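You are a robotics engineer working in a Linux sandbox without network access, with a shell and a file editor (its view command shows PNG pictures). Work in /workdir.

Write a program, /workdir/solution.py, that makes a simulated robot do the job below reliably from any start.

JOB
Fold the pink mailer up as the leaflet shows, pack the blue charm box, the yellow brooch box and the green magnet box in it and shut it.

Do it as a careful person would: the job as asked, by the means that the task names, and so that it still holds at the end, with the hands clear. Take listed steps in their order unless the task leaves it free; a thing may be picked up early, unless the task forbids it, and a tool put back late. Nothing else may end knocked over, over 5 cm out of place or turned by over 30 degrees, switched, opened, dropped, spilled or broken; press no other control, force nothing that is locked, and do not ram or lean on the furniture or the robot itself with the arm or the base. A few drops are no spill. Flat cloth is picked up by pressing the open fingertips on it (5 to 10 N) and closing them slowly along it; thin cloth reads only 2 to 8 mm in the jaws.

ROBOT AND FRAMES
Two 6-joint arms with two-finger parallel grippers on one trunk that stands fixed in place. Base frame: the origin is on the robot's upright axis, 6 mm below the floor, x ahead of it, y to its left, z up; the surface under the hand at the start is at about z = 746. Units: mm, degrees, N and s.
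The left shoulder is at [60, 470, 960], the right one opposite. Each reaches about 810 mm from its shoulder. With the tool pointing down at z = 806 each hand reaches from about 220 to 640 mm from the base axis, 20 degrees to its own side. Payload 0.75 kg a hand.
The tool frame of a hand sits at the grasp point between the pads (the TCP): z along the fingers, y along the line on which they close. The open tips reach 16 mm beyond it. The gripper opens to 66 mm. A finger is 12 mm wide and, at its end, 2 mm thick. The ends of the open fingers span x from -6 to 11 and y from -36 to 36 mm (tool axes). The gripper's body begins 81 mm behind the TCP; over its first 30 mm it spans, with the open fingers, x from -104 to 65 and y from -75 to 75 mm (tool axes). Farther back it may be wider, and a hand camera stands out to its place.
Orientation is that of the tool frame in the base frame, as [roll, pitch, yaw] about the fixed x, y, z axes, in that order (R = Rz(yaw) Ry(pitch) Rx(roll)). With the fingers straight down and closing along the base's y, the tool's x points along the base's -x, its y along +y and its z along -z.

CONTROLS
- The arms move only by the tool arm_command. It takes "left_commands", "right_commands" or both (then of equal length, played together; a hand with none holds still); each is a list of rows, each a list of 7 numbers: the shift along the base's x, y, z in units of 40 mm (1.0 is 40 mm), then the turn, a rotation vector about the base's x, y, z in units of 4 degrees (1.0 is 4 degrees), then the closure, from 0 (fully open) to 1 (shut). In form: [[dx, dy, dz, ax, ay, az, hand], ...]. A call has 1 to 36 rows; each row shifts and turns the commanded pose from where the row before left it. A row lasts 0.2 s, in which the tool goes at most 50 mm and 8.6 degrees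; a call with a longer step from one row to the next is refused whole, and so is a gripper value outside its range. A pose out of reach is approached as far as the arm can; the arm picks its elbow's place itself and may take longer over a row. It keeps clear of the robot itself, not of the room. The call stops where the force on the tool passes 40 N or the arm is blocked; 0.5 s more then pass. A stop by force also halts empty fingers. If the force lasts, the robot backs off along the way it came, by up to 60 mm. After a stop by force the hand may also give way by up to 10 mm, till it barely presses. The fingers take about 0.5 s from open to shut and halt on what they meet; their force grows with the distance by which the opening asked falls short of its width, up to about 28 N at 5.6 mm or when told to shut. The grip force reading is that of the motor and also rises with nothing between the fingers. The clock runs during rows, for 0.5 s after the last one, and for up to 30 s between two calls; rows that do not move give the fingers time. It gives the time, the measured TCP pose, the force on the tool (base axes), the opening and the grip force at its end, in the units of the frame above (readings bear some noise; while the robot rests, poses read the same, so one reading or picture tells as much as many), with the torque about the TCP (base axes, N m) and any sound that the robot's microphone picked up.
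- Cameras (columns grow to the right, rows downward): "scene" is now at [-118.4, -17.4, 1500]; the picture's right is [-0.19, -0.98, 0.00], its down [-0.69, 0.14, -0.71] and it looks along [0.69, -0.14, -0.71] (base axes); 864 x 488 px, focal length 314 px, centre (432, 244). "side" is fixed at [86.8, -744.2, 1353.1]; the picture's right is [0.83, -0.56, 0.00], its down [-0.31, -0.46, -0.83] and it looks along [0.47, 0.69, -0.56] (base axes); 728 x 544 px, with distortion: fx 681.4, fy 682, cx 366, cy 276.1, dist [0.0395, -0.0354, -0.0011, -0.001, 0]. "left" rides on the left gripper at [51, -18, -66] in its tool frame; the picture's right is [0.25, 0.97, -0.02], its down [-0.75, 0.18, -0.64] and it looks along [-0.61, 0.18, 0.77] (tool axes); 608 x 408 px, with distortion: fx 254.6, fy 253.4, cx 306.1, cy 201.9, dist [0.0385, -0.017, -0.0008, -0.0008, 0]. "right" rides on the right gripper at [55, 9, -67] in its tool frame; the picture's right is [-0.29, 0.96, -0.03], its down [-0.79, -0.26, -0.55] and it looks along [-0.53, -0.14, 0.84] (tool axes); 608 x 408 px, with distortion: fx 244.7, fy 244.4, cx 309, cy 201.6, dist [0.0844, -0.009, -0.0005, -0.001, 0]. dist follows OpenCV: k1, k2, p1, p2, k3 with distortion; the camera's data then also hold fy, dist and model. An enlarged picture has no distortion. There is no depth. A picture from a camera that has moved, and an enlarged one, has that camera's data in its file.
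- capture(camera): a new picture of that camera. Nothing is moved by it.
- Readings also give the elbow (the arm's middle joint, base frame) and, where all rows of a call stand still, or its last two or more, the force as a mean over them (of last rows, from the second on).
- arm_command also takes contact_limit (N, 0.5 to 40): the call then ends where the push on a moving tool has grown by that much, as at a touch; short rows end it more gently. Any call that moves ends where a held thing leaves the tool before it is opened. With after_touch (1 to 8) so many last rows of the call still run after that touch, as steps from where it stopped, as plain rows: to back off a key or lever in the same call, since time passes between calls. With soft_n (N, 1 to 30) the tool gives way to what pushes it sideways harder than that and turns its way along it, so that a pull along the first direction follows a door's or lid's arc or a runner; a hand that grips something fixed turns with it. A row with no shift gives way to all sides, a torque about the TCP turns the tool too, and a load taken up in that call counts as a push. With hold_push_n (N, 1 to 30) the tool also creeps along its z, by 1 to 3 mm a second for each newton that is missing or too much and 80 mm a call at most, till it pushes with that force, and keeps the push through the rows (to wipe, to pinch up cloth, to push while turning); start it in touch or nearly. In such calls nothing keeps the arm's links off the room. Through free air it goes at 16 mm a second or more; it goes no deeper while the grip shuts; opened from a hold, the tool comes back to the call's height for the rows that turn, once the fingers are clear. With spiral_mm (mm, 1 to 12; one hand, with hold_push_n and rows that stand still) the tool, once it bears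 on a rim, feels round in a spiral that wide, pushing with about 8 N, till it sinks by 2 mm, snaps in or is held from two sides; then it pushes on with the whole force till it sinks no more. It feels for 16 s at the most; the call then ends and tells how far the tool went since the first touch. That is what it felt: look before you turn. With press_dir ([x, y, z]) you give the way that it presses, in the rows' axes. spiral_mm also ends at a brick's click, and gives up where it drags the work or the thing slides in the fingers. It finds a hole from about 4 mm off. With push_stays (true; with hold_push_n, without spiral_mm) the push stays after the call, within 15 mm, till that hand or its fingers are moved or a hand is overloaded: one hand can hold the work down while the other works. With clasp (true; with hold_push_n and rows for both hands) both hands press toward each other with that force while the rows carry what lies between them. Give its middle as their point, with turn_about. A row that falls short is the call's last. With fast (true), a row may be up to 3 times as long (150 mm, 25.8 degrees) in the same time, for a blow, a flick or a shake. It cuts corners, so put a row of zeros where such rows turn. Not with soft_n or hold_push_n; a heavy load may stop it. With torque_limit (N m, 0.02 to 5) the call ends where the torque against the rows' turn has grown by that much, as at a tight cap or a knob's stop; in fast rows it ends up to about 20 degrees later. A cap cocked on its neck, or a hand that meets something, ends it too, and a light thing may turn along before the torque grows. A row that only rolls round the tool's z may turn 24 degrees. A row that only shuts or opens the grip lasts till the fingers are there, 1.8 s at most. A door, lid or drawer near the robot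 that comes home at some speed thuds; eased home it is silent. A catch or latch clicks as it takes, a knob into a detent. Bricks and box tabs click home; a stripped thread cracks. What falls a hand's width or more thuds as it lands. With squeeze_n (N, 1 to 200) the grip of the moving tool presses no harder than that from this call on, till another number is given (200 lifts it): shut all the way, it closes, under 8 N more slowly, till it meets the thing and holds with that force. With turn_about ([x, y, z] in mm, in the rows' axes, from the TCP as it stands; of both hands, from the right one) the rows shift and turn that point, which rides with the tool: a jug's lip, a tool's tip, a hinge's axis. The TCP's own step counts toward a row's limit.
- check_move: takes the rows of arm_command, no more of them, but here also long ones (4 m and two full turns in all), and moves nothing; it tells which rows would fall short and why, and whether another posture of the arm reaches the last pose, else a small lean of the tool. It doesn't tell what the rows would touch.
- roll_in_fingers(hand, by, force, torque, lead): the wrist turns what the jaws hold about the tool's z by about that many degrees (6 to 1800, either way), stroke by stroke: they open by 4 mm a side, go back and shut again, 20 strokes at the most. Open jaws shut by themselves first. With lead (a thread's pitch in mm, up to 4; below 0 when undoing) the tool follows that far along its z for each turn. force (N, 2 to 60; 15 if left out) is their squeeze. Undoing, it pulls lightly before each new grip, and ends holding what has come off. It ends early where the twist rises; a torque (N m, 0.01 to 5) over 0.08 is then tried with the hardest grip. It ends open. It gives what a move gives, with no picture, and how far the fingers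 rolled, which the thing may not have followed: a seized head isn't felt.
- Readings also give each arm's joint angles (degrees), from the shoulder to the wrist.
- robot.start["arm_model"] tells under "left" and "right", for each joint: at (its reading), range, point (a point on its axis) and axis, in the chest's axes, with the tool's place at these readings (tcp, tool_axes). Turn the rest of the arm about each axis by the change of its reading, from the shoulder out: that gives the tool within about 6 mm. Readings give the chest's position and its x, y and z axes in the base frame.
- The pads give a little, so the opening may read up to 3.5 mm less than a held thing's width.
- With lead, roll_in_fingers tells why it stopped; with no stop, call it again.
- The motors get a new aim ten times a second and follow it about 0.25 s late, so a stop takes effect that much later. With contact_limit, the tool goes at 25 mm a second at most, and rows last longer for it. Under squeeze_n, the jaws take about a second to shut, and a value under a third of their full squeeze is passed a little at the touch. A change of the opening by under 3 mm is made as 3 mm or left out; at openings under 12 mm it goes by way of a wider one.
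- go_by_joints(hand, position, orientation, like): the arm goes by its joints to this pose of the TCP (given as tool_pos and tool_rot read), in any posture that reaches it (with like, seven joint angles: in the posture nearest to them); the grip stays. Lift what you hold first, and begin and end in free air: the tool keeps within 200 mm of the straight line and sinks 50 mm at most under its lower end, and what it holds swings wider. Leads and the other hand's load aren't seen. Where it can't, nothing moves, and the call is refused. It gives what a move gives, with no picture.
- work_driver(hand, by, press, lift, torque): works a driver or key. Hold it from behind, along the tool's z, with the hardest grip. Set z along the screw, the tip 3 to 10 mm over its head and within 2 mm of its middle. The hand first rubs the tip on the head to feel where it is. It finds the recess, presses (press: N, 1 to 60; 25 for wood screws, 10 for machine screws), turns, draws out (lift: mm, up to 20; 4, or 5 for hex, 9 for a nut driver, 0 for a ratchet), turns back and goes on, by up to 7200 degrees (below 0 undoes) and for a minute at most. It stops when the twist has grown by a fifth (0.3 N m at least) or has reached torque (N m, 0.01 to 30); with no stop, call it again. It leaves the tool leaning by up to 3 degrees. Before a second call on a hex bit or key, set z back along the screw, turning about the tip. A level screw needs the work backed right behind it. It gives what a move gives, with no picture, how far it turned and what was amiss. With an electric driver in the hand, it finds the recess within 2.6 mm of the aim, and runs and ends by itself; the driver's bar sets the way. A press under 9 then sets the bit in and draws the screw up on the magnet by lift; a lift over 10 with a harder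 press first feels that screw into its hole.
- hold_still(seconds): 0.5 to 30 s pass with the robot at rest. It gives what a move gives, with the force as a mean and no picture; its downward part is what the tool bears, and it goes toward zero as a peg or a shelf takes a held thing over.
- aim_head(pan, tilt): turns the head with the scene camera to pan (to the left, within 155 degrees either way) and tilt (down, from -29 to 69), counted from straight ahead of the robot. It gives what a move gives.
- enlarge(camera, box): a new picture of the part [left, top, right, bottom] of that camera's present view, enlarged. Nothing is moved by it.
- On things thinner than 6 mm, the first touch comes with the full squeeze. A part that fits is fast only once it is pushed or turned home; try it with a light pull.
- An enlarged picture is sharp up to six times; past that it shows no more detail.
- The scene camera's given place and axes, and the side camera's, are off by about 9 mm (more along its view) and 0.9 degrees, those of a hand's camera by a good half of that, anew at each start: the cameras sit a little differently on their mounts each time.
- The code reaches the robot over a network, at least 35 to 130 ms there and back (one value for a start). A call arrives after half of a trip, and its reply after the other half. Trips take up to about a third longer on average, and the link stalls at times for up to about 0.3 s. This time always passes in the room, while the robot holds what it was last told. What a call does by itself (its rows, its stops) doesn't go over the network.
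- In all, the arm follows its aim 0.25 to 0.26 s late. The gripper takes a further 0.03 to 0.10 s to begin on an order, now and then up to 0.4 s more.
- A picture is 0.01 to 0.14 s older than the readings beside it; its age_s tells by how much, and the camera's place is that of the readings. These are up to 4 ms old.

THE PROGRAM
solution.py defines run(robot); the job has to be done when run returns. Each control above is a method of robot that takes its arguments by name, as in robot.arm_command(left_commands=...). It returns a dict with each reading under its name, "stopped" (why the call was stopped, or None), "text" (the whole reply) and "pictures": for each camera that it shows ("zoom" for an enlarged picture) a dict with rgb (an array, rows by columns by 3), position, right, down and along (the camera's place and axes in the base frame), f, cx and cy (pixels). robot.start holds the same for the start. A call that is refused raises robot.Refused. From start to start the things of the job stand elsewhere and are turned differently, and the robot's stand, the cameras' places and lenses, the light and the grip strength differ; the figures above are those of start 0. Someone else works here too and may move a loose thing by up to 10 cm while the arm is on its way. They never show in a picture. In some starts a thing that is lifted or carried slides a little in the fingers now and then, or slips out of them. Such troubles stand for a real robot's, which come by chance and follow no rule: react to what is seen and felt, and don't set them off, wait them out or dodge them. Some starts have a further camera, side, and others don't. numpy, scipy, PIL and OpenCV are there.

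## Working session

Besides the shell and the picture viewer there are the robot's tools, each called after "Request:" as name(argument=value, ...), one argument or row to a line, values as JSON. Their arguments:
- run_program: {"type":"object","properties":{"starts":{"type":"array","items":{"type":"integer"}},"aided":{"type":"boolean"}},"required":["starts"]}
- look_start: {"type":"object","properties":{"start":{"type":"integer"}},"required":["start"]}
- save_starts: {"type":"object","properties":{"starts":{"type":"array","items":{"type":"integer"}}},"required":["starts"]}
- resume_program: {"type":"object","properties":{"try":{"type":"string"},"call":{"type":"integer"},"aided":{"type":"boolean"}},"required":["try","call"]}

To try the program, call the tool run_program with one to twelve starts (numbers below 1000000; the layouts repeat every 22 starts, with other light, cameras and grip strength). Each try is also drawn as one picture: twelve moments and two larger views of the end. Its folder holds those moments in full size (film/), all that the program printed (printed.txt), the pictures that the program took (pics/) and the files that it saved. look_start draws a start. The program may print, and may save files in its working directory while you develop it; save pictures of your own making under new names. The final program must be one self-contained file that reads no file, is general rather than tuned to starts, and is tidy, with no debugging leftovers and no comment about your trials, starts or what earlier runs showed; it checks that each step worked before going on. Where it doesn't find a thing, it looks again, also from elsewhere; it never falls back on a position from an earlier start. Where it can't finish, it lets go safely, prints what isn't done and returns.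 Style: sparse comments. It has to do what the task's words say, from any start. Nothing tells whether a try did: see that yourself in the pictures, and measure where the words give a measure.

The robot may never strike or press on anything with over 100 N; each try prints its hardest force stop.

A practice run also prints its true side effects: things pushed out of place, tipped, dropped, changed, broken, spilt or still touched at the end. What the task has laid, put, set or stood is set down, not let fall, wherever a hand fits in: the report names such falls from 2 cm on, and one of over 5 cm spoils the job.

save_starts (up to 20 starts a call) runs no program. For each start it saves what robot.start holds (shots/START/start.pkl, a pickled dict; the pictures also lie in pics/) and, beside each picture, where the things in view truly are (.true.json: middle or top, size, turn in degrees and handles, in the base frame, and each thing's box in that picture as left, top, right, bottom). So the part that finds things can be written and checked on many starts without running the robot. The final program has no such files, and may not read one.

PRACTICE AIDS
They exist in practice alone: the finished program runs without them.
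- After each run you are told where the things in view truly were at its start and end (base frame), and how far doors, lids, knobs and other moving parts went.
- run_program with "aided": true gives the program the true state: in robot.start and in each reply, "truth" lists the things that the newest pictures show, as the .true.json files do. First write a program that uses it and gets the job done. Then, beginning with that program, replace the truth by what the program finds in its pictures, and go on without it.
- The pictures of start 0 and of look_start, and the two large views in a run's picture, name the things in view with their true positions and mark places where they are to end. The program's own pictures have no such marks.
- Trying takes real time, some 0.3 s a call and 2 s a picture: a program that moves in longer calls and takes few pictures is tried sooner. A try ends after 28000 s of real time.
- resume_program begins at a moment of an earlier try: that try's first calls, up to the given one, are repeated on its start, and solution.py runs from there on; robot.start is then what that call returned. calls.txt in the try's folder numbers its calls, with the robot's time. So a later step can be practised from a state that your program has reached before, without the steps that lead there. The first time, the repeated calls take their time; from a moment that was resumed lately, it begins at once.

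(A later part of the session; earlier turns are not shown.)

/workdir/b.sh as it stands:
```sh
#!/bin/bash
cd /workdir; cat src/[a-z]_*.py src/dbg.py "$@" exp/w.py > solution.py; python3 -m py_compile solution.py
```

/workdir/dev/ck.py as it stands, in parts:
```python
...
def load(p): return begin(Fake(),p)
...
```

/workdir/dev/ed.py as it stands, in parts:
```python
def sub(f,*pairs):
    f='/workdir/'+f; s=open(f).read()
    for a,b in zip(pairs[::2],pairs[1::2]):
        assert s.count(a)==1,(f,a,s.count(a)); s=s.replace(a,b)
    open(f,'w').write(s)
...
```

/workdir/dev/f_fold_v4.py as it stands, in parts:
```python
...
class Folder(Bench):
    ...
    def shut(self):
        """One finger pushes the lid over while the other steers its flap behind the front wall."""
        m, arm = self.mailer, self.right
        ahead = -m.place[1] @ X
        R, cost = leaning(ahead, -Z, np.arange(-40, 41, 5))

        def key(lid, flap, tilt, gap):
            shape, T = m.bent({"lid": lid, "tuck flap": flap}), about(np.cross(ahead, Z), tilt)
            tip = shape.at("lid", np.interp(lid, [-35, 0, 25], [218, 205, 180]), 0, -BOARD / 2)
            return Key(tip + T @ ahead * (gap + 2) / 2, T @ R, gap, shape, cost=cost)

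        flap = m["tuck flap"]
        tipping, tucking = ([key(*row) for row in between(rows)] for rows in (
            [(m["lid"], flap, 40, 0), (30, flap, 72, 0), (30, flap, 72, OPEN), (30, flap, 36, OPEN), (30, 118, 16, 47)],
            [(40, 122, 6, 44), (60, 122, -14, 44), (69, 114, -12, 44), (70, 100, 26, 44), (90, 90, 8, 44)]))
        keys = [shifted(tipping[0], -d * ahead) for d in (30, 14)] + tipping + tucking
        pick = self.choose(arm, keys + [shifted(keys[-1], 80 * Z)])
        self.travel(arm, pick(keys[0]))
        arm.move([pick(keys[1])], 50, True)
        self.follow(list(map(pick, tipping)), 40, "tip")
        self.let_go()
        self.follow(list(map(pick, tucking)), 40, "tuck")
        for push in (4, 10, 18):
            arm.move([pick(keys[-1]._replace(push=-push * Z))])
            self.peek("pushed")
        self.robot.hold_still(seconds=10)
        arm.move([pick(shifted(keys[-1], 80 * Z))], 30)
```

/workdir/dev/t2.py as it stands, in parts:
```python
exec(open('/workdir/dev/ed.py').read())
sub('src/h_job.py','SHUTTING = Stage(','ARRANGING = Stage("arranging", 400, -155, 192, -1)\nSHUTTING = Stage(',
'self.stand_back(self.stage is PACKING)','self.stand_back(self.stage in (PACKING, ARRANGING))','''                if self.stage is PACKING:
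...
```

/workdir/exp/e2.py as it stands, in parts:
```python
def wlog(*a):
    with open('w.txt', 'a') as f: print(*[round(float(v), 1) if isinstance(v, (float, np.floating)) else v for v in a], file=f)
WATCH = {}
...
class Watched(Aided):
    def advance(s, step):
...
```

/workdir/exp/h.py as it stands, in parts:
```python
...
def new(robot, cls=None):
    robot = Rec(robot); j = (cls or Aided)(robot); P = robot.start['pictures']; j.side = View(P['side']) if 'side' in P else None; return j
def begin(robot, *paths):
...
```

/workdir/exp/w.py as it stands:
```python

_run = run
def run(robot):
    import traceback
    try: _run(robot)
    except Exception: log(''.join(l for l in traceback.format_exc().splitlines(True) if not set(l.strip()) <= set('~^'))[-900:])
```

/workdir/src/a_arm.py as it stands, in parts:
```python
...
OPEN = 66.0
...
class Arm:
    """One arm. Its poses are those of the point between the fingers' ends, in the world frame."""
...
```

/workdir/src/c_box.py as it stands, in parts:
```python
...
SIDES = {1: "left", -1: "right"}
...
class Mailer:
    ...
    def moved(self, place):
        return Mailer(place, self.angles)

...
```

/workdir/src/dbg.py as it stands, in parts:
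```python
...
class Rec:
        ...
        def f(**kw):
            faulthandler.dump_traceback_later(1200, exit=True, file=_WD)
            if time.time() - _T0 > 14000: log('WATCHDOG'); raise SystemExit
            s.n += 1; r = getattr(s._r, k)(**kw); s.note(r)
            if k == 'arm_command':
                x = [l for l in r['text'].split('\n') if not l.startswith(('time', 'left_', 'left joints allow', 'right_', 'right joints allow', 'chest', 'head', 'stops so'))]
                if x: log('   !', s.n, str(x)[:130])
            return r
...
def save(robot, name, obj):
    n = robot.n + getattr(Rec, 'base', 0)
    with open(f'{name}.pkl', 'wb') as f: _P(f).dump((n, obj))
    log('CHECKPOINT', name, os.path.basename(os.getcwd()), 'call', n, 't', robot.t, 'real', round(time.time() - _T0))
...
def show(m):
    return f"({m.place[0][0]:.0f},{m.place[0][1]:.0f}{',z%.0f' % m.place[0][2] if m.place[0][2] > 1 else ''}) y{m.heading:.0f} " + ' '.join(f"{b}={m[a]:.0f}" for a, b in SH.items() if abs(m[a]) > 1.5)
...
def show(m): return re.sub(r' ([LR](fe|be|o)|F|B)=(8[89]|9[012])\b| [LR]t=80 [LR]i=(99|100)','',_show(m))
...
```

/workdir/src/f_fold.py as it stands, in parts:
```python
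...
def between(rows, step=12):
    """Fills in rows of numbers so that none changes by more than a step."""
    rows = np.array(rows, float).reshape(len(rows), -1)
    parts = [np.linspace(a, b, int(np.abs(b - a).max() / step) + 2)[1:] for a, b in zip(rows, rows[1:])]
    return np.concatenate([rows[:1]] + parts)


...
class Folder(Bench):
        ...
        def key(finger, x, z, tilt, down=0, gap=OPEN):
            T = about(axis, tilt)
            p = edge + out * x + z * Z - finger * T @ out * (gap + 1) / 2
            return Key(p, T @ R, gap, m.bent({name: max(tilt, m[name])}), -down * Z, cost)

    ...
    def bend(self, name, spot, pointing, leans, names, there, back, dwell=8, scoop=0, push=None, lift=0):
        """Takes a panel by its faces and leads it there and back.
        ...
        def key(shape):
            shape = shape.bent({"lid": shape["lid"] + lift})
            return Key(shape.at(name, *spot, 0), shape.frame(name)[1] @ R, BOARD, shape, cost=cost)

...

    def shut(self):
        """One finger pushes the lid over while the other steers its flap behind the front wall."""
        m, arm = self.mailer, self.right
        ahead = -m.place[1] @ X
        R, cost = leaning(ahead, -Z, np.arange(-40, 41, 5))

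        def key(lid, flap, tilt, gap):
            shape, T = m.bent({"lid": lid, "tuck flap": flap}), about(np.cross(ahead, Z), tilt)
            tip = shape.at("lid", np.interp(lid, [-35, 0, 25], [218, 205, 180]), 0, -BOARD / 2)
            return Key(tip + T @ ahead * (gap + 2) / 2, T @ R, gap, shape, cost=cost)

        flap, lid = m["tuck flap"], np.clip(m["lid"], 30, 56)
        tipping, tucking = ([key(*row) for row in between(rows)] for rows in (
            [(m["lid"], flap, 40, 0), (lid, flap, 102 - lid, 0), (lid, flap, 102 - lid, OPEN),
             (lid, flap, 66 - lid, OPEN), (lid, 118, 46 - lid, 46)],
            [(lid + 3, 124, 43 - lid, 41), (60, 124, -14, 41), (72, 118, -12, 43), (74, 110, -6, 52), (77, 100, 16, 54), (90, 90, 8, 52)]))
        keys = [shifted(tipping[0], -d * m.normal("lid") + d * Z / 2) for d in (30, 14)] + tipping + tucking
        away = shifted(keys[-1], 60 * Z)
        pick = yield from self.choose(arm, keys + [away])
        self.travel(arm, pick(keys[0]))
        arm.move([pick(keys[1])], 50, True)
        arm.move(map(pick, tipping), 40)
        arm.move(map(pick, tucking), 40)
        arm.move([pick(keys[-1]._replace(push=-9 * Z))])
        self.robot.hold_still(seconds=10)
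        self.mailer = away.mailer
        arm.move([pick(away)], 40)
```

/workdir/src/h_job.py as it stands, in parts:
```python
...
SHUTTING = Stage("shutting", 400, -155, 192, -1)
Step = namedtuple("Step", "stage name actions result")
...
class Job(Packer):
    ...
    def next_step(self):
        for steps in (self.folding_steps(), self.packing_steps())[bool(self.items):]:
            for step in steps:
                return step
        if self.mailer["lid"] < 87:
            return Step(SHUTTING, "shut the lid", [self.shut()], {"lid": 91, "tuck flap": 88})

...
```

```bash
cd /workdir; cat runs/100_start80/w.txt | cut -c1-150; ls runs/097_start80/pics | tail -5; ls runs/097_start80/film; sed -n '579,594p' runs/097_start80/calls.txt | cut -c1-160; cat runs/100_start80/calls.txt | tail -9 | cut -c1-160
```

```text
1 [152   0 121 153   0 121] 0.0 [-5 -4  2] [-50, 59, 88, 89, 90, 90] [ 434 -198  744] 1 
2 [140   1 125 141   1 124] 0.0 [-5 -3  0] [-50, 59, 88, 89, 90, 90] [ 433 -198  744] 1 
3 [ -6  -1 175  27  -1 117] 65.5 [-1 -1 -6] [31, 59, 88, 89, 90, 91] [ 434 -198  743] 1 
4 [-25   1 139  21   1 124] 47.8 [-3 -2  4] [39, 99, 88, 89, 90, 90] [ 433 -198  742] 0 
5 [-59   0  77  -7   0  68] 51.7 [-8 -3  3] [89, 91, 89, 89, 90, None] [ 433 -198  742] 0 
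6 [-57   1  73  -5   0  65] 51.0 [ 2  0 12] [92, 88, 89, 89, 90, None] [ 433 -198  742] 0 
8 [-59  -1 135  -6  -1 127] 52.0 [ 7  3 -2] [92, 88, 89, 89, 90, 91] [ 433 -198  742] 0 
702_zoom.png
714_zoom.json
714_zoom.png
715_zoom.json
715_zoom.png
00_0s.png
01_58s.png
02_104s.png
03_173s.png
04_274s.png
05_436s.png
06_620s.png
07_860s.png
08_1064s.png
09_1309s.png
10_1532s.png
11_1831s.png
579 1541.0 s enlarge
580 1541.2 s enlarge
581 1543.1 s hold_still
582 1550.0 s arm_command
583 1551.7 s arm_command
584 1557.9 s arm_command
585 1564.2 s arm_command
586 1569.5 s arm_command
587 1571.5 s arm_command
588 1582.2 s hold_still
589 1585.0 s arm_command
590 1591.3 s arm_command
591 1591.4 s enlarge
592 1591.5 s enlarge
593 1594.3 s hold_still
594 1599.3 s arm_command
580 1541.2 s enlarge
581 1548.0 s arm_command
582 1549.7 s arm_command
583 1556.0 s arm_command
584 1562.2 s arm_command
585 1567.6 s arm_command
586 1569.6 s arm_command
587 1580.3 s hold_still
588 1583.1 s arm_command
```

```bash
cd /workdir && cat dev/ed.py && python3 - <<'E'
import sys; sys.path.insert(0,'dev')
p='src/f_fold.py'; s=open(p).read()
a='''             (lid, flap, 66 - lid, OPEN), (lid, 118, 46 - lid, 46)],
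            [(lid + 3, 124, 43 - lid, 41), (60, 124, -14, 41), (72, 118, -12, 43), (74, 110, -6, 52), (77, 100, 16, 54), (90, 90, 8, 52)]))'''
b='''             (lid, flap, 66 - lid, OPEN), (lid, 110, 46 - lid, 46), (30, 124, 12, 37)],
            [(33, 124, 9, 37), (60, 124, -14, 37), (72, 118, -12, 40), (74, 110, -6, 52), (77, 100, 16, 54),
             (90, 90, 8, 52)]))'''
assert a in s; open(p,'w').write(s.replace(a,b))
E
cat > exp/x.py <<'E'
def experiment(robot):
    j = begin(robot, '097_start80/c580')
    WATCH.update(j=j, roll=0, names=['lid', 'tuck flap', 'left lid wing', 'right lid wing', 'front wall', 'back wall'], slow=0)
    good = Arm.move
    Arm.move = lambda arm, path, *a: good(arm, [w._replace(gap=max(w.gap, 62)) if w.gap and w.gap > 30 else w for w in path], *a)
    j.advance(j.next_step())
    def slow(arm, path, *a):
        path = list(path); WATCH['slow'] = 4 < len(path) < 16; good(arm, path, *a)
    Arm.move = slow
    wlog('again')
    if j.next_step(): j.advance(j.next_step())
E
./b.sh exp/h.py exp/e2.py exp/x.py
```

```text
def sub(f,*pairs):
    f='/workdir/'+f; s=open(f).read()
    for a,b in zip(pairs[::2],pairs[1::2]):
        assert s.count(a)==1,(f,a,s.count(a)); s=s.replace(a,b)
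    open(f,'w').write(s)
def cut(f,a,b,new):
    f='/workdir/'+f; s=open(f).read(); i=s.index(a); k=s.index(b,i) if b else len(s); open(f,'w').write(s[:i]+new+s[k:])
```

Request:
resume_program(
  try="097_start80",
  call=580,
  aided=true,
)

```text
start 80: the program ran to its end; ended at 1606 s after 23 calls; force stops 0; side effects: mailer right side is still touched; mailer right roll is still touched; picture: runs/101_start80/film.png
truly, at the start (base frame, mm): pink mailer middle [378.0, -296.0, 742.0], turned -74.0 degrees; blue charm box middle [304.0, 39.0, 754.0], turned 95.0 degrees; pink mailer inside top [382.0, -295.0, 744.0], turned -74.0 degrees; yellow brooch box middle [471.0, -40.0, 754.0], turned -19.0 degrees; green magnet box middle [392.0, 29.0, 754.0], turned 7.0 degrees; white order tray middle [390.0, 4.0, 747.0], turned -107.0 degrees; pink mailer front wall middle [294.0, -321.0, 742.0], turned to 0.0 degrees (shut 90.0, open 0.0); pink mailer right outer wall middle [413.0, -416.0, 742.0], turned to -0.0 degrees (shut 90.0, open 0.0); pink mailer right front ear middle [327.0, -431.0, 742.0], turned to -0.0 degrees (shut 90.0, open 0.0); pink mailer back wall middle [463.0, -272.0, 742.0], turned to -0.0 degrees (shut 90.0, open 0.0); pink mailer left inner wall middle [324.0, -110.0, 742.0], turned to 0.0 degrees (shut 90.0, open 0.0); pink mailer right wall top middle [422.0, -450.0, 742.0], turned to 0.0 degrees (shut 90.0, open 0.0); pink mailer right back ear middle [493.0, -383.0, 742.0], turned to 0.0 degrees (shut 90.0, open 0.0); pink mailer left wall top middle [333.0, -143.0, 742.0], turned to 0.0 degrees (shut 90.0, open 0.0); pink mailer left outer wall middle [343.0, -176.0, 742.0], turned to -0.0 degrees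 (shut 90.0, open 0.0); pink mailer left front ear middle [263.0, -210.0, 742.0], turned to -0.0 degrees (shut 90.0, open 0.0)
truly, at the end (base frame, mm): pink mailer middle [433.0, -198.0, 742.0], turned 120.0 degrees; blue charm box middle [455.0, -243.0, 753.0], turned 30.0 degrees; yellow brooch box middle [401.0, -156.0, 753.0], turned -144.0 degrees; green magnet box middle [431.0, -198.0, 753.0], turned 31.0 degrees; pink mailer right wall top middle [387.0, -120.0, 805.0], turned to 94.6 degrees (shut 90.0, open 0.0); pink mailer right lid wing middle [390.0, -127.0, 780.0], turned to 89.0 degrees (shut 90.0, open 0.0); pink mailer right outer wall middle [386.0, -117.0, 774.0], turned to 89.6 degrees (shut 90.0, open 0.0); pink mailer right inner wall middle [389.0, -123.0, 774.0], turned to 84.7 degrees (shut 90.0, open 0.0); pink mailer lid middle [433.0, -198.0, 803.0], turned to 91.5 degrees (shut 90.0, open 0.0); pink mailer tuck flap middle [479.0, -170.0, 773.0], turned to 88.1 degrees (shut 90.0, open 0.0); pink mailer front wall middle [482.0, -169.0, 773.0], turned to 89.5 degrees (shut 90.0, open 0.0); pink mailer back wall middle [385.0, -226.0, 774.0], turned to 90.9 degrees (shut 90.0, open 0.0); white order tray middle [391.0, 5.0, 747.0], turned -107.0 degrees; pink mailer left lid wing middle [474.0, -269.0, 780.0], turned to 89.1 degrees (shut 90.0, open 0.0); pink mailer left wall top middle [479.0, -275.0, 806.0], turned to 80.0 degrees (shut 90.0, open 0.0); pink mailer left inner wall middle [477.0, -272.0, 775.0], turned to 99.3 degrees (shut 90.0, open 0.0)
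truly, parts that move: pink mailer front wall turns from 90 (shut) to 0 (open) degrees: 0 at the start, 0 to 90.2 on the way, 89.5 at the end; pink mailer right outer wall turns from 90 (shut) to 0 (open) degrees: -0 at the start, -0 to 89.6 on the way, 89.6 at the end; pink mailer right front ear turns from 90 (shut) to 0 (open) degrees: -0 at the start, -0 to 89.5 on the way, 89.5 at the end; pink mailer back wall turns from 90 (shut) to 0 (open) degrees: -0 at the start, -0 to 91.2 on the way, 90.9 at the end; pink mailer left inner wall turns from 90 (shut) to 0 (open) degrees: 0 at the start, 0 to 99.3 on the way, 99.3 at the end; pink mailer right wall top turns from 90 (shut) to 0 (open) degrees: 0 at the start, 0 to 94.6 on the way, 94.6 at the end; pink mailer right back ear turns from 90 (shut) to 0 (open) degrees: 0 at the start, 0 to 0 on the way, 0 at the end; pink mailer left wall top turns from 90 (shut) to 0 (open) degrees: 0 at the start, 0 to 80 on the way, 80 at the end
```

```bash
cd /workdir; d=$(ls -d runs/* | tail -1); cut -c1-150 $d/w.txt; cut -c1-200 $d/log.txt
```

```text
again
2 [152   0 121 153   0 121] 0.0 [-5 -4  2] [-50, 59, 88, 89, 90, 90] [ 434 -198  744] 1 
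3 [140   0 125 141   0 124] 0.0 [-5 -4  0] [-50, 59, 88, 89, 90, 90] [ 433 -198  744] 1 
4 [ -8  -1 174  27  -1 118] 65.5 [-1 -1 -6] [31, 59, 88, 89, 90, 91] [ 434 -198  743] 1 
5 [-18   1 135  21   1 126] 39.0 [-2 -1  3] [38, 120, 88, 89, 90, 90] [ 433 -198  742] 0 
6 [-20   1 130  19   1 123] 39.0 [-4 -1  3] [41, 123, 88, 89, 90, 89] [ 433 -198  742] 0 
7 [-26   1 117  13   1 115] 38.7 [-7 -3  2] [45, 123, 88, 89, 90, 89] [ 433 -198  742] 0 
8 [-33   1 104   7   1 108] 38.7 [-7 -4  1] [53, 123, 88, 89, 90, 89] [ 433 -198  742] 0 
9 [-36   1  92   2   1 101] 38.7 [-8 -4  2] [60, 124, 88, 89, 90, 89] [ 433 -198  742] 0 
10 [-40   1  87  -1   1  96] 39.3 [ 1 -1  6] [65, 122, 88, 89, 90, None] [ 433 -198  742] 0 
11 [-44   1  81  -4   1  89] 39.5 [4 1 7] [70, 120, 89, 89, 90, None] [ 433 -198  742] 0 
12 [-49   1  81  -5   1  87] 43.7 [13  6  1] [71, 111, 89, 89, 90, None] [ 433 -198  742] 0 
13 [-56   0  79  -3   0  85] 52.5 [10  5 -1] [73, 102, 89, 89, 90, None] [ 433 -198  742] 0 
14 [-58   1  88  -4   0  83] 52.5 [8 3 0] [74, 102, 89, 89, 90, None] [ 433 -198  742] 0 
15 [-57   1  97  -5   1  82] 52.3 [ 9  4 -2] [76, 101, 89, 89, 90, None] [ 433 -198  742] 0 
16 [-58   1  87  -7   1  75] 52.0 [-8 -4  3] [82, 97, 89, 89, 90, None] [ 433 -198  742] 0 
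17 [-59   1  78  -7   1  70] 52.0 [ 0 -1  4] [87, 93, 89, 89, 90, None] [ 433 -198  742] 0 
18 [-56   1  72  -4   1  65] 51.2 [ 1  0 12] [92, 88, 89, 89, 90, None] [ 433 -198  742] 0 
20 [-57   0 134  -4   0 127] 52.3 [ 1  1 -4] [92, 88, 89, 89, 90, 91] [ 433 -198  742] 0 
21 [ 43 202 270 101 168 279] 66.0 [ 3  0 -3] [92, 88, 89, 89, 90, 91] [ 433 -198  742] 0 
  place shutting 6.03 [ 436.4 -208.9    0. ] -149.75
   plan r 44@-120 44@-120:36 60@-127 73@-129 41@-118 23@-89 23@-30 21@-81
M0 [-3.  12.4  0. ]
  c603 1605s/128 (436,-210) y-150 lid=91 tuck=50 Lw=91 Rw=87 [tuck is 88] [Rt is 95] [Ri is 85]
```

```bash
cd /workdir && sed -i 's/^    j.advance(j.next_step())/    j.stage = SHUTTING; j.advance(j.next_step())/' exp/x.py && ./b.sh exp/h.py exp/e2.py exp/x.py
```

```text
(no output)
```

Request:
resume_program(
  try="097_start80",
  call=580,
  aided=true,
)

```text
start 80: the program ran to its end; ended at 1654 s after 35 calls; force stops 0; side effects: mailer right side is still touched; picture: runs/102_start80/film.png
truly, at the start (base frame, mm): pink mailer middle [378.0, -296.0, 742.0], turned -74.0 degrees; blue charm box middle [304.0, 39.0, 754.0], turned 95.0 degrees; pink mailer inside top [382.0, -295.0, 744.0], turned -74.0 degrees; yellow brooch box middle [471.0, -40.0, 754.0], turned -19.0 degrees; green magnet box middle [392.0, 29.0, 754.0], turned 7.0 degrees; white order tray middle [390.0, 4.0, 747.0], turned -107.0 degrees; pink mailer front wall middle [294.0, -321.0, 742.0], turned to 0.0 degrees (shut 90.0, open 0.0); pink mailer right outer wall middle [413.0, -416.0, 742.0], turned to -0.0 degrees (shut 90.0, open 0.0); pink mailer right front ear middle [327.0, -431.0, 742.0], turned to -0.0 degrees (shut 90.0, open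 0.0); pink mailer back wall middle [463.0, -272.0, 742.0], turned to -0.0 degrees (shut 90.0, open 0.0); pink mailer left inner wall middle [324.0, -110.0, 742.0], turned to 0.0 degrees (shut 90.0, open 0.0); pink mailer right wall top middle [422.0, -450.0, 742.0], turned to 0.0 degrees (shut 90.0, open 0.0); pink mailer right back ear middle [493.0, -383.0, 742.0], turned to 0.0 degrees (shut 90.0, open 0.0); pink mailer left wall top middle [333.0, -143.0, 742.0], turned to 0.0 degrees (shut 90.0, open 0.0); pink mailer left outer wall middle [343.0, -176.0, 742.0], turned to -0.0 degrees (shut 90.0, open 0.0); pink mailer left front ear middle [263.0, -210.0, 742.0], turned to -0.0 degrees (shut 90.0, open 0.0)
truly, at the end (base frame, mm): pink mailer middle [424.0, -206.0, 742.0], turned 114.0 degrees; blue charm box middle [442.0, -253.0, 753.0], turned 24.0 degrees; yellow brooch box middle [397.0, -161.0, 753.0], turned -150.0 degrees; green magnet box middle [423.0, -207.0, 753.0], turned 24.0 degrees; pink mailer right lid wing middle [393.0, -130.0, 820.0], turned to 89.0 degrees (shut 90.0, open 0.0); pink mailer right wall top middle [387.0, -124.0, 805.0], turned to 93.9 degrees (shut 90.0, open 0.0); pink mailer right outer wall middle [386.0, -121.0, 774.0], turned to 89.7 degrees (shut 90.0, open 0.0); pink mailer right inner wall middle [389.0, -128.0, 774.0], turned to 85.5 degrees (shut 90.0, open 0.0); pink mailer lid middle [414.0, -211.0, 838.0], turned to 52.1 degrees (shut 90.0, open 0.0); pink mailer front wall middle [475.0, -183.0, 773.0], turned to 90.6 degrees (shut 90.0, open 0.0); pink mailer tuck flap middle [478.0, -182.0, 866.0], turned to 48.6 degrees (shut 90.0, open 0.0); white order tray middle [391.0, 5.0, 747.0], turned -107.0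 degrees; pink mailer back wall middle [373.0, -229.0, 774.0], turned to 90.8 degrees (shut 90.0, open 0.0); pink mailer left lid wing middle [460.0, -281.0, 820.0], turned to 88.6 degrees (shut 90.0, open 0.0); pink mailer left wall top middle [461.0, -289.0, 806.0], turned to 80.0 degrees (shut 90.0, open 0.0); pink mailer left inner wall middle [460.0, -285.0, 775.0], turned to 99.3 degrees (shut 90.0, open 0.0)
truly, parts that move: pink mailer front wall turns from 90 (shut) to 0 (open) degrees: 0 at the start, 0 to 91.2 on the way, 90.6 at the end; pink mailer right outer wall turns from 90 (shut) to 0 (open) degrees: -0 at the start, -0 to 90 on the way, 89.7 at the end; pink mailer right front ear turns from 90 (shut) to 0 (open) degrees: -0 at the start, -0 to 89.5 on the way, 89.5 at the end; pink mailer back wall turns from 90 (shut) to 0 (open) degrees: -0 at the start, -0 to 91.2 on the way, 90.8 at the end; pink mailer left inner wall turns from 90 (shut) to 0 (open) degrees: 0 at the start, 0 to 99.3 on the way, 99.3 at the end; pink mailer right wall top turns from 90 (shut) to 0 (open) degrees: 0 at the start, 0 to 94.6 on the way, 93.9 at the end; pink mailer right back ear turns from 90 (shut) to 0 (open) degrees: 0 at the start, 0 to 0 on the way, 0 at the end; pink mailer left wall top turns from 90 (shut) to 0 (open) degrees: 0 at the start, 0 to 80 on the way, 80 at the end
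```

```bash
cd /workdir; d=$(ls -d runs/* | tail -1); cut -c1-110 $d/w.txt; cut -c1-200 $d/log.txt
```

```text
2 [152   0 121 152   0 120] 0.0 [-5 -4  2] [-50, 59, 88, 89, 90, 90] [ 434 -198  744] 1 
3 [140   1 125 141   1 124] 0.0 [-5 -4  0] [-50, 59, 88, 89, 90, 90] [ 433 -198  744] 1 
4 [ -5  -1 175  28  -1 117] 66.0 [-1 -1 -7] [30, 59, 88, 89, 90, 91] [ 434 -198  743] 1 
5 [-27   1 136  35   0 121] 62.7 [-4 -1  2] [37, 103, 88, 89, 90, 91] [ 434 -198  742] 0 
6 [-64   0  80  -1   0  70] 62.4 [-11  -6   7] [86, 53, 89, 89, 90, None] [ 433 -198  742] 0 
7 [-63   0  78  -1   0  70] 60.8 [-1 -1 15] [86, 42, 89, 89, 90, None] [ 433 -198  742] 0 
9 [-63  -1 133   0  -1 124] 61.9 [-1  0 -5] [52, 50, 89, 89, 91, 91] [ 433 -198  742] 0 
10 [ 43 203 270 100 169 279] 66.0 [ 0  0 -5] [52, 50, 89, 89, 91, 91] [ 433 -198  742] 0 
again
14 [ 26   1 143  26   1 143] 0.0 [ 7  2 -4] [52, 50, 89, 89, 91, 91] [ 433 -198  742] 0 
15 [ 18  -1 121  19  -1 120] 0.0 [-4 -3  2] [52, 50, 89, 89, 91, 91] [ 433 -198  742] 0 
16 [-43   0 143  10   0 102] 65.8 [-7 -3  2] [54, 50, 89, 89, 91, 91] [ 433 -198  742] 0 
17 [-17   0 135  23   0 125] 40.3 [12  6  1] [55, 60, 89, 89, 91, 87] [ 428 -204  742] 0 
18 [-20   1 129  20   0 121] 40.3 [-2 -2  3] [59, 60, 89, 89, 91, 87] [ 427 -204  742] 0 
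19 [-26   1 116  14   1 114] 40.0 [-6 -3  2] [66, 60, 88, 89, 91, 87] [ 426 -205  742] 0 
20 [-32   0 103   8   0 107] 40.0 [-5 -3  1] [74, 60, 89, 89, 91, 87] [ 425 -206  742] 0 
21 [-35   1  90   4   1  99] 39.8 [-7 -4  1] [81, 60, 89, 89, 91, None] [ 424 -206  742] 0 
22 [-38   0  83   2   0  92] 39.8 [-4 -2  3] [84, 60, 89, 89, 91, None] [ 424 -206  742] 0 
23 [-41   0  77  -1   0  85] 39.5 [3 0 3] [85, 60, 89, 89, 91, None] [ 424 -206  742] 0 
24 [-47  -1  77  -1  -1  84] 45.5 [12  6 -1] [82, 56, 89, 89, 91, None] [ 424 -206  742] 0 
25 [-55  -1  78  -2  -1  83] 51.5 [12  7 -1] [77, 56, 89, 89, 91, None] [ 424 -206  742] 0 
26 [-55   0  87  -3   0  82] 51.5 [11  5 -1] [78, 56, 89, 89, 91, None] [ 424 -206  742] 0 
27 [-54   1  95  -4   1  80] 51.5 [10  4 -1] [79, 56, 89, 89, 91, None] [ 424 -206  742] 0 
28 [-56   1  85  -5   0  74] 51.5 [-9 -5  2] [84, 56, 89, 89, 91, None] [ 424 -206  742] 0 
29 [-57   1  79  -5   1  71] 51.7 [-10  -7   7] [86, 51, 89, 89, 91, None] [ 424 -206  742] 0 
30 [-57   1  77  -6   1  70] 50.7 [ 3  0 20] [87, 40, 89, 89, 91, None] [ 424 -206  742] 0 
32 [-55  -2 132  -3  -1 125] 51.5 [ 0  0 -6] [52, 49, 89, 89, 91, 91] [ 424 -206  742] 0 
33 [ 45 200 269 103 167 278] 66.0 [ 0  0 -5] [52, 49, 89, 89, 91, 91] [ 424 -206  742] 0 
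   plan r 44@-120 44@-120:36 60@-127 73@-129 41@-118 23@-89 23@-30 21@-81
M0 [-3.4 11.4  0. ]
  c592 1590s/92 (436,-209) y-150 lid=53 tuck=48 Lw=91 Rw=87 [Rt is 95] [Ri is 85]
   plan r 44@-120 52@-124 36@-115 20@-59 22@-83 23@-30 22@-36 21@-81
  c615 1653s/195 (427,-218) y-156 lid=53 tuck=47 Lw=86 Rw=87 [Rt is 94] [Ri is 86]
```

```bash
cd /workdir && cat r.sh dev/ck.py dev/sim.py | cut -c1-220; sed -n '/^class Bench/,$p' src/d_plan.py
```

```text
#!/bin/bash
cd /workdir; python3 ${1:-dev/t.py} "${@:2}" 2>&1 | grep -v '^  File\|~~\|\^^'
import re,glob,sys,time,pickle
for _f in sorted(glob.glob('/workdir/src/[a-z]_*.py'))+['/workdir/src/dbg.py','/workdir/exp/h.py']: exec(compile(open(_f).read(),_f,'exec'))
def log(*a): print(*[round(float(v),1) if isinstance(v,(float,np.floating)) else v for v in a])
class Fake:
    start={}; Refused=Exception
def load(p): return begin(Fake(),p)
sys.path.insert(0,'/workdir/dev'); from util import sheet
def mk(d):
    v=View.__new__(View); v.rgb=np.float32(d['rgb']); v.frame,v.focal,v.centre=d['frame'],d['focal'],d['centre']; v.dist=d.get('dist',np.zeros(5)); v.size=vec(*v.rgb.shape[1::-1]); return v
from ck import *
import ck
NAMES=['fing'] * 48 + ['rail'] * 7 + ['motor', 'mount', 'mount', 'cam', 'wrist', 'wrist'] + ['fore'] * 5
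def offline(j,show=True):
    def play(arm,steps,speed,free):
        q=steps[:,:6]; sh=j.crowding(arm,q,steps[-1,6],j.surroundings(arm,j.mailer)); t,n=np.unravel_index(sh.argmax(),sh.shape)
        if show: print('  move',arm.name[0],len(q),'->',arm.forward(q[-1])[0].round(),q[-1].round(),'margin',round(joint_margin(q).min()),'short',round(sh.max()),NAMES[n],t,arm_balls(arm,q[t],steps[-1,6])[0][n].round())
        arm.goal=arm.joints=q[-1]; arm.gap=arm.width=steps[-1,6]; arm.push=steps[-1,7:]
    def move(arm,path,speed=60,free=False):
        steps=arm.trace(path,arm.goal)
        if joint_margin(steps[1:,:6]).min()<-1.5: i=joint_margin(steps[:,:6]).argmin(); print('  CANNOT',i,len(steps),steps[i,:6].round(),steps[0,:6].round(),steps[-1,:6].round())
        play(arm,steps,speed,free)
    Arm.play=play; Arm.move=move; Arm.grip=lambda a,g: setattr(a,'gap',g)
    Fake.hold_still=lambda s,**k: {}
    j.approach=j.travel
if __name__=='__main__':
    ck.CHUNK=99
    for c in sys.argv[1:]:
        j=load(c); offline(j); s=j.next_step(); print(c,s.name,show(j.mailer)); j.do(*s.actions)
class Bench:
    """Both arms and what they have to keep clear of.

    An action is a generator: it first yields the Price of its motion, and moves only when it is resumed.
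    """

    def __init__(self, robot):
        self.robot = robot
        self.left, self.right = Arm(robot, "left"), Arm(robot, "right")
        self.left.partner, self.right.partner = self.right, self.left
        self.mailer = self.held = None
        self.spare = 0  # degrees that a plan has to keep from the joints' ends
        self.clutter, self.locked, self.items = Clutter(), set(), {}

    @property
    def clicks(self):
        return self.left.clicks + self.right.clicks

    def surroundings(self, arm, mailer):
        other = self.left if arm is self.right else self.right
        centres, radii, _ = arm_balls(other, other.goal, other.gap)
        rays = unit(np.random.default_rng(0).normal(size=(40, 3)))
        skin = (centres[:, None] + (radii[:, None, None] * 1.3 + 6) * rays).reshape(-1, 3)
        return cKDTree(np.r_[skin, mailer.cloud()], balanced_tree=False)

    def crowding(self, arm, q, gap, tree, least=-9):
        """By how much each ball comes too near to anything."""
        centres, radii, wished = arm_balls(arm, q, gap)
        x, y, z = np.moveaxis(centres, -1, 0)
        room = np.min([tree.query(centres, eps=0.05, distance_upper_bound=55)[0] - BOARD / 2,
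                       z + 2, self.clutter.room(centres), deck_room(arm, centres),
                       np.maximum(np.hypot(x - arm.shoulder[0], y - arm.shoulder[1]) - 90, z - 250)], axis=0)
        return np.clip(np.maximum(wished, least) + radii - room, 0, None)

    def choose(self, arm, keys, leaps=()):
        """Makes one choice of pose that suits all the keys, and returns a function from a key to its Way.

        After the keys numbered in leaps, the arm goes by its joints.
        """
        q = np.array([arm.inverse(key.p, key.R) for key in keys])
        jumps = np.abs(np.delete(np.diff(q, axis=0), leaps, axis=0)).max((0, 2))
        costs = np.where((joint_margin(q) > self.spare) & (jumps < 100), awkwardness(q) + keys[0].cost, np.inf)
        for cost, key, joints in zip(costs, keys, q):
            if key.push.any():  # near its shoulder an arm is too stiff to press gently
                cost += np.clip(300 - np.linalg.norm((key.p - arm.shoulder)[..., :2], axis=-1), 0, None) ** 2 / 40
                command = joints + arm.servo.give(joints, key.push)
                centres, radii, _ = arm_balls(arm, command - arm.zeros, key.gap)
                cost += 20 * np.clip(2 - joint_margin(command), 0, None) ** 2
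                cost += 2 * np.clip(16 - (deck_room(arm, centres) - radii).min(-1), 0, None) ** 2
        for t in np.argsort(np.arange(len(keys)) % 5):
            usable = np.flatnonzero(costs.max(0) < TOO_DEAR)
            if len(usable):
                short = self.crowding(arm, q[t, usable], keys[t].gap, self.surroundings(arm, keys[t].mailer)) ** 2
                costs[t, usable] += short.max(-1) + 0.1 * short.sum(-1)
        motion = (np.diff(q, axis=0) ** 2).sum((0, 2)) / 200 + ((q[0] - arm.goal) ** 2).sum(1) / 5000
        best = (costs.sum(0) + motion + 1e6 * (costs.max(0) >= TOO_DEAR)).argmin()
        yield Price(costs[:, best].max(), q[-1, best], keys[-1].gap)
        log_plan(self, arm, keys, [best] * len(keys), costs[:, best])
        return lambda key: way_of(key, best)

    @staticmethod
    def cheapest(actions):
        """The first of these actions that has ample room, else the least cramped one; and its price."""
        priced = []
        for action in actions:
            price = next(action)
            priced.append((price.cost + 15 * len(priced), action, price))
            if price.cost < AMPLE:
                break
        return min(priced, key=lambda entry: entry[0])[1:]

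    def do(self, *actions):
        action, price = self.cheapest(actions)
        if price.cost >= TOO_DEAR:
            raise OutOfReach("the hand has no clear way")
        next(action, None)

    def travel(self, arm, way):
        """Goes by the joints through free air, round whatever is in the way."""
        goal, gap = arm.inverse(way.p, way.R), arm.gap if way.gap is None else way.gap
        for _ in range(4):
            arm.play(self.route(arm, goal, gap), 180, True)
            if np.abs(arm.joints - goal).max() < 20 and np.linalg.norm(arm.pose[0] - way.p) < 14:
                return
            log('   miss', arm.joints, goal, arm.pose[0] - way.p, arm.reply[arm.name + '_force'])
        raise Trouble(f"the {arm.name} hand does not get to its aim")

    def route(self, arm, goal, gap):
        """Steps of joint angles, opening and push. The opening changes on the first leg."""
        start, tree, rng = arm.goal, self.surroundings(arm, self.mailer), np.random.default_rng(0)

        def shortage(a, b):
            gaps = {gap, arm.gap if b is start else gap}
            return np.max([self.crowding(arm, line(a, b), g, tree, 14).max(-1) for g in gaps], axis=0)

        def price(a, b):
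            short = shortage(a, b)
            return 5 + (1 + 2 * short ** 2 + 20 * np.clip(short - 6, 0, None) ** 2 + awkwardness(line(a, b)) / 20).sum()

        nodes, prices, tight = [start, goal], np.zeros((0, 0)), None
        for count in (2, 20, 32, 44):
            for i, t in enumerate(np.resize([0, 1, 0.5, 0, 1, 0.25, 0.75], 120)):
                if len(nodes) >= count:
                    break
                if count == 20:
                    p, R = arm.forward(start + (goal - start) * t)
                    aside = rng.uniform([-70, -70, 20], [30, 70, 170]) * (i > 1) - R[:, 2] * rng.uniform(20, 50)
                else:
                    (p, R), aside = arm.forward(tight), rng.uniform([-70, -70, -40], [70, 70, 90])
                q = arm.inverse(p + aside, R)
                if joint_margin(q) > 0 and shortage(q, q).max() < 3:
                    nodes.append(q)
            known, prices = len(prices), np.pad(prices, (0, len(nodes) - len(prices)))
            for i in range(known, len(nodes)):
                prices[i, :i] = [price(nodes[i], b) for b in nodes[:i]]
            before = dijkstra(prices, directed=False, indices=1, return_predecessors=True)[1]
            steps, i, extra = [], 0, np.r_[arm.gap, arm.push]
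            while i != 1:
                leg = line(nodes[i], nodes[before[i]])
                steps.extend(np.c_[leg, np.linspace(extra, vec(gap, 0, 0, 0), len(leg))])
                i, extra = before[i], steps[-1][6:]
            steps = np.array(steps)
            short = self.crowding(arm, steps[:, :6], gap, tree, 14).max(-1)
            tight = steps[short.argmax(), :6]
            if short.max() < max(short[0], short[-1], 2) + 2:
                break
        log_travel(self, arm, steps[:, :6], gap, tree)
        return steps
```

```bash
cd /workdir && cat > dev/t.py <<'E'
from ed import *
if 'def lift_lid' not in open('/workdir/src/f_fold.py').read():
  sub('src/f_fold.py','''    def shut(self):''','''    def lift_lid(self, s, lid, most):
        """Takes a flap that has missed its way, opens the lid by it and folds it anew."""
        return self.bend("tuck flap", (260, 58 * s), -X, s * np.arange(45, 121, 5), ["lid", "tuck flap"],
                         [(lid, self.mailer["tuck flap"]), (lid, most)], [(20 + 0.6 * lid, 0.6 * most)])

    def shut(self):''')
from ck import *
j=load('102_start80/c592'); m0=j.mailer
for c in ['102_start80/c592']+[d+'/'+sorted(glob.glob(f'/workdir/runs/{d}/c*.pkl'),key=lambda f:int(f.split('/c')[-1][:-4]))[-1].split('/')[-1][:-4] for d in ['098_start75','098_start88','098_start100','098_start101','098_start77']]:
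    j=load(c); j.mailer=m0.moved(j.mailer.place)
    print(c,show(j.mailer)[:18],[[round(min(999,next(j.lift_lid(s,l,m)).cost)) for l,m in ((0,120),(0,100),(10,80),(-20,110))] for s in SIDES])
E
./r.sh
```

```text
102_start80/c592 (436,-209) y-150 l [[66, 65, 64, 65], [644, 644, 644, 999]]
Traceback (most recent call last):
KeyError: 'Watched'
```

```bash
cd /workdir && echo 'Watched = Aided' >> dev/ck.py && ./r.sh
```

```text
102_start80/c592 (436,-209) y-150 l [[66, 65, 64, 65], [644, 644, 644, 999]]
098_start75/c571 (405,-154) y-167 l [[46, 37, 35, 46], [999, 999, 999, 999]]
098_start88/c532 (399,-199) y180 li [[51, 34, 30, 51], [999, 999, 999, 999]]
098_start100/c724 (381,-216) y180 li [[51, 34, 31, 51], [999, 999, 999, 999]]
098_start101/c572 (439,-181) y-173 l [[46, 38, 38, 46], [999, 999, 999, 999]]
098_start77/c642 (421,-127) y-156 l [[49, 49, 43, 49], [999, 999, 999, 999]]
```

```bash
cd /workdir && cut -c1-200 runs/098_start93/log.txt | head -32; ls runs/098_start93/film; grep -l 'row 17' runs/0[89]*/log.txt; sed -n '153,163p' runs/098_start93/calls.txt
```

```text
cal right 9 [1.  0.9 1.5 1.  1.7 1.4 1.  1.  1.2] [ 6.1 -4.3  6.  -0.   0.4  0.8 -0.1 -0.2 -0.7 -0.2  0.7  0.3 -0.  -0.3  0.5 -0.2 -0.1  0. ]
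M0 [-12.9   1.3   0. ]
  c29 57s/60 (319,-221) y-10 Lfe=3 Ri=2
  place front wall 35.01 [ 380. -255.    0.] -26.0
   drag 0.01 [-16.2, -4.0, 21.0] [-3.3  3.1 -0.3] [  0. 126.   3.]
  c38 82s/103 (365,-245) y-33 Lfe=3 Rfe=2 Ri=2
  place front wall 35.01 [ 380. -255.    0.] -26.0
   drag 0.12 [2.4, 7.7, 16.0] [ 0.4 -3.8 -0.3] [  0. 126.   3.]
  c47 104s/131 (379,-256) y-27 Lfe=2 Lbe=-2 Rfe=2 Ri=3
  place front wall 35.01 [ 380. -255.    0.] -26.0
cal left 9 [0.8 0.8 0.6 1.3 0.8 0.8 0.6 0.8 0.5] [ 6.  -4.8  4.9 -0.1  0.3  0.1 -0.6 -0.1 -0.6  0.3  0.8  3.3 -0.1  0.1  0.1  0.2 -0.2 -0. ]
  c68 146s/176 (379,-256) y-27 Lfe=2 Lbe=-2 Rfe=2 Ri=3
> prise the front wall
   hold 18.83 [ 4 -5 21] [-0.   0.4 -0.3]
  c75 159s/193 (379,-257) y-27 Lfe=2 Lbe=-2 Rfe=2 Ri=3
> prise the front wall
      gripped -0.07 4.57 [1.2 0.8] -46.25 [-46.3   2.7] 8.6 [2.7, 3.2, 21.5]
      gripped 0.13 1.44 [1.1 0.5] -65.02 [-65.    2.7] 8.9 [-1.6, -1.1, 25.6]
      rocked 57.6 17.7 [-24  -8  27] 39.8
  c106 235s/331 (380,-257) y-27 F=15 Lfe=2 Lbe=-2 Rfe=2 Ri=3
> raise the front wall
  c118 269s/396 (385,-259) y-25 F=69 Lbe=-2 Lw=2 Rt=-2 Ri=3 Rw=2
> crease the front wall
  c131 310s/472 (385,-259) y-25 Lfe=-13 Lbe=-2 Lw=2 Rfe=-11 Ro=2 Rt=-3 Ri=3 Rw=2
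> prise the lid
  place back wall 35.8 [ 384.8 -258.8    0. ] -25.43
> prise the lid
      gripped -0.36 4.58 [-0.3  0. ] -62.03 [-62.1   2.5] 8.5 [4.8, 2.9, 18.1]
      rocked 57.3 8.8 [-19 -11  23] 41.0
  c152 354s/556 (386,-259) y-25 Lfe=-13 Lw=2 Rfe=-11 Ro=2 Rt=-3 Ri=3 Rw=17
> fold the back wall
   ! 160 ['stopped in row 17 (right hand): the force on the tool passed its limit at 43 N (the readings are from after the stop); the comma
00_0s.png
01_13s.png
02_43s.png
03_75s.png
04_104s.png
05_131s.png
06_172s.png
07_202s.png
08_255s.png
09_301s.png
10_379s.png
11_432s.png
runs/090_start68/log.txt
runs/090_start83/log.txt
runs/097_start80/log.txt
runs/098_start93/log.txt
153 358.8 s hold_still
154 363.5 s arm_command
155 368.1 s arm_command
156 369.9 s arm_command
157 378.6 s arm_command
158 379.6 s arm_command
159 384.1 s arm_command
160 388.0 s arm_command
161 390.4 s arm_command
162 391.9 s arm_command
163 393.9 s arm_command
```

```bash
cd /workdir && cat > dev/t.py <<'E'
from ed import *
sub('src/f_fold.py','''    def lift_lid(self, s, lid, most):
        """Takes a flap that has missed its way, opens the lid by it and folds it anew."""
        return self.bend("tuck flap", (260, 58 * s), -X, s * np.arange(45, 121, 5), ["lid", "tuck flap"],
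                         [(lid, self.mailer["tuck flap"]), (lid, most)], [(20 + 0.6 * lid, 0.6 * most)])
''','''    def lift_lid(self):
        """Takes a flap that has missed its way, opens the lid by it and folds it anew."""
        return self.bend("tuck flap", (260, 58), -X, np.arange(45, 121, 5), ["lid", "tuck flap"],
                         [(0, self.mailer["tuck flap"]), (0, 120)], [(20, 72)])
''')
sub('src/h_job.py','''        if self.mailer["lid"] < 87:
''','''        if 40 < self.mailer["lid"] < 68:
            return Step(SHUTTING, "open the lid again", [self.lift_lid()], {"lid": 20, "tuck flap": 72})
        if self.mailer["lid"] < 87:
''')
sub('src/f_fold.py','''        flap, lid = m["tuck flap"], np.clip(m["lid"], 30, 56)
        tipping, tucking = ([key(*row) for row in between(rows)] for rows in (
            [(m["lid"], flap, 40, 0), (lid, flap, 102 - lid, 0), (lid, flap, 102 - lid, OPEN),
             (lid, flap, 66 - lid, OPEN), (lid, 110, 46 - lid, 46), (30, 124, 12, 37)],
''','''        flap = m["tuck flap"]
        tipping, tucking = ([key(*row) for row in between(rows)] for rows in (
            [(min(30, m["lid"]), flap, 40, 0), (30, flap, 72, 0), (30, flap, 72, OPEN), (30, flap, 36, OPEN),
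             (30, 110, 16, 46), (30, 124, 12, 37)],
''')
E
./r.sh; sed -i 's/^    if j.next_step(): j.advance(j.next_step())/    Arm.move = good\n    for _ in range(3):\n        if j.next_step(): j.advance(j.next_step())/' exp/x.py; ./b.sh exp/h.py exp/e2.py exp/x.py
for r in 090_start68 090_start83 097_start80; do grep -B3 -A4 '! .*row 17' runs/$r/log.txt | cut -c1-150; echo; done; sed -n '/def sheet/,/^def /p' dev/util.py | head -12; python3 -c "
from PIL import Image
a=[Image.open('runs/098_start93/film/'+n) for n in ('10_379s.png','11_432s.png')]; print(a[0].size)
o=Image.new('RGB',(a[0].width*2,a[0].height)); o.paste(a[0],(0,0)); o.paste(a[1],(a[0].width,0)); o.save('/tmp/a.png')"
```

```text
      rocked 57.0 7.2 [-19 -11  24] None
  c198 455s/683 (380,-250) y-17 Lfe=-15 Lo=2 Lt=-2 Lw=2 Rfe=-15 Ro=2 Rt=-2 Rw=17
> fold the back wall
   ! 206 ['stopped in row 17 (right hand): the force on the tool passed its limit at 40 N (the readings are from after the stop); the comma
   stop [2.2, -2.5, -0.5] [6.2, -3.8, -7.2]
TROUBLE the right arm was stopped in row 17 (right hand): the force on the tool passed its limit at 40 N (the readings are from after the stop); the c
  c216 504s/766 (334,-228) y-29 B=39 lid=6 tuck=-2 Lfe=-15 Lbe=3 Lo=2 Lt=-2 Lw=2 Rfe=-15 Rbe=2 Ro=2 Rt=-2 Rw=6
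> fold the back wall

      rocked 56.3 7.3 [-15 -14  23] None
  c178 392s/591 (352,-236) y-11 Lfe=-15 Lbe=-3 Lt=3 Rfe=-14 Ro=2 Rw=16
> fold the back wall
   ! 186 ['stopped in row 17 (right hand): the force on the tool passed its limit at 40 N (the readings are from after the stop); the comma
   stop [3.8, -1.9, 0.6] [6.2, -3.4, -5.3]
TROUBLE the right arm was stopped in row 17 (right hand): the force on the tool passed its limit at 40 N (the readings are from after the stop); the c
  c194 440s/716 (311,-219) y-21 B=40 tuck=8 Lfe=-15 Lt=3 Rfe=-10 Rbe=-4 Ro=2 Rw=9
> fold the back wall

      rocked 56.7 5.9 [-11 -11  22] None
  c166 388s/615 (362,-324) y-12 Lfe=-17 Lt=-5 Li=4 Lw=2 Rfe=-14 Ro=2 Rw=20
> fold the back wall
   ! 174 ['stopped in row 17 (right hand): the force on the tool passed its limit at 40 N (the readings are from after the stop); the comma
   stop [-2.7, 2.4, 2.8] [5.5, -1.8, 3.1]
TROUBLE the right arm was stopped in row 17 (right hand): the force on the tool passed its limit at 40 N (the readings are from after the stop); the c
  c182 443s/698 (350,-322) y-15 B=51 lid=-22 Lfe=-16 Lbe=4 Lt=-5 Li=4 Lw=2 Rfe=-14 Rbe=-2 Ro=2 Rw=8
> fold the back wall

def sheet(ims,out,cols=4,w=480,labels=None):
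    ims=[np.array(Image.open(i).convert('RGB')) if isinstance(i,str) else i for i in ims]
    h=max(int(i.shape[0]*w/i.shape[1]) for i in ims)
    rows=(len(ims)+cols-1)//cols
    W=np.zeros((rows*h,cols*w,3),np.uint8)
    for k,i in enumerate(ims):
        j=cv2.resize(i,(w,int(i.shape[0]*w/i.shape[1])),interpolation=cv2.INTER_AREA)
        if labels: cv2.putText(j,str(labels[k]),(4,16),0,0.5,(255,255,0),1,cv2.LINE_AA)
        W[(k//cols)*h:(k//cols)*h+j.shape[0],(k%cols)*w:(k%cols+1)*w]=j
    Image.fromarray(W).save(out)
(640, 400)
```

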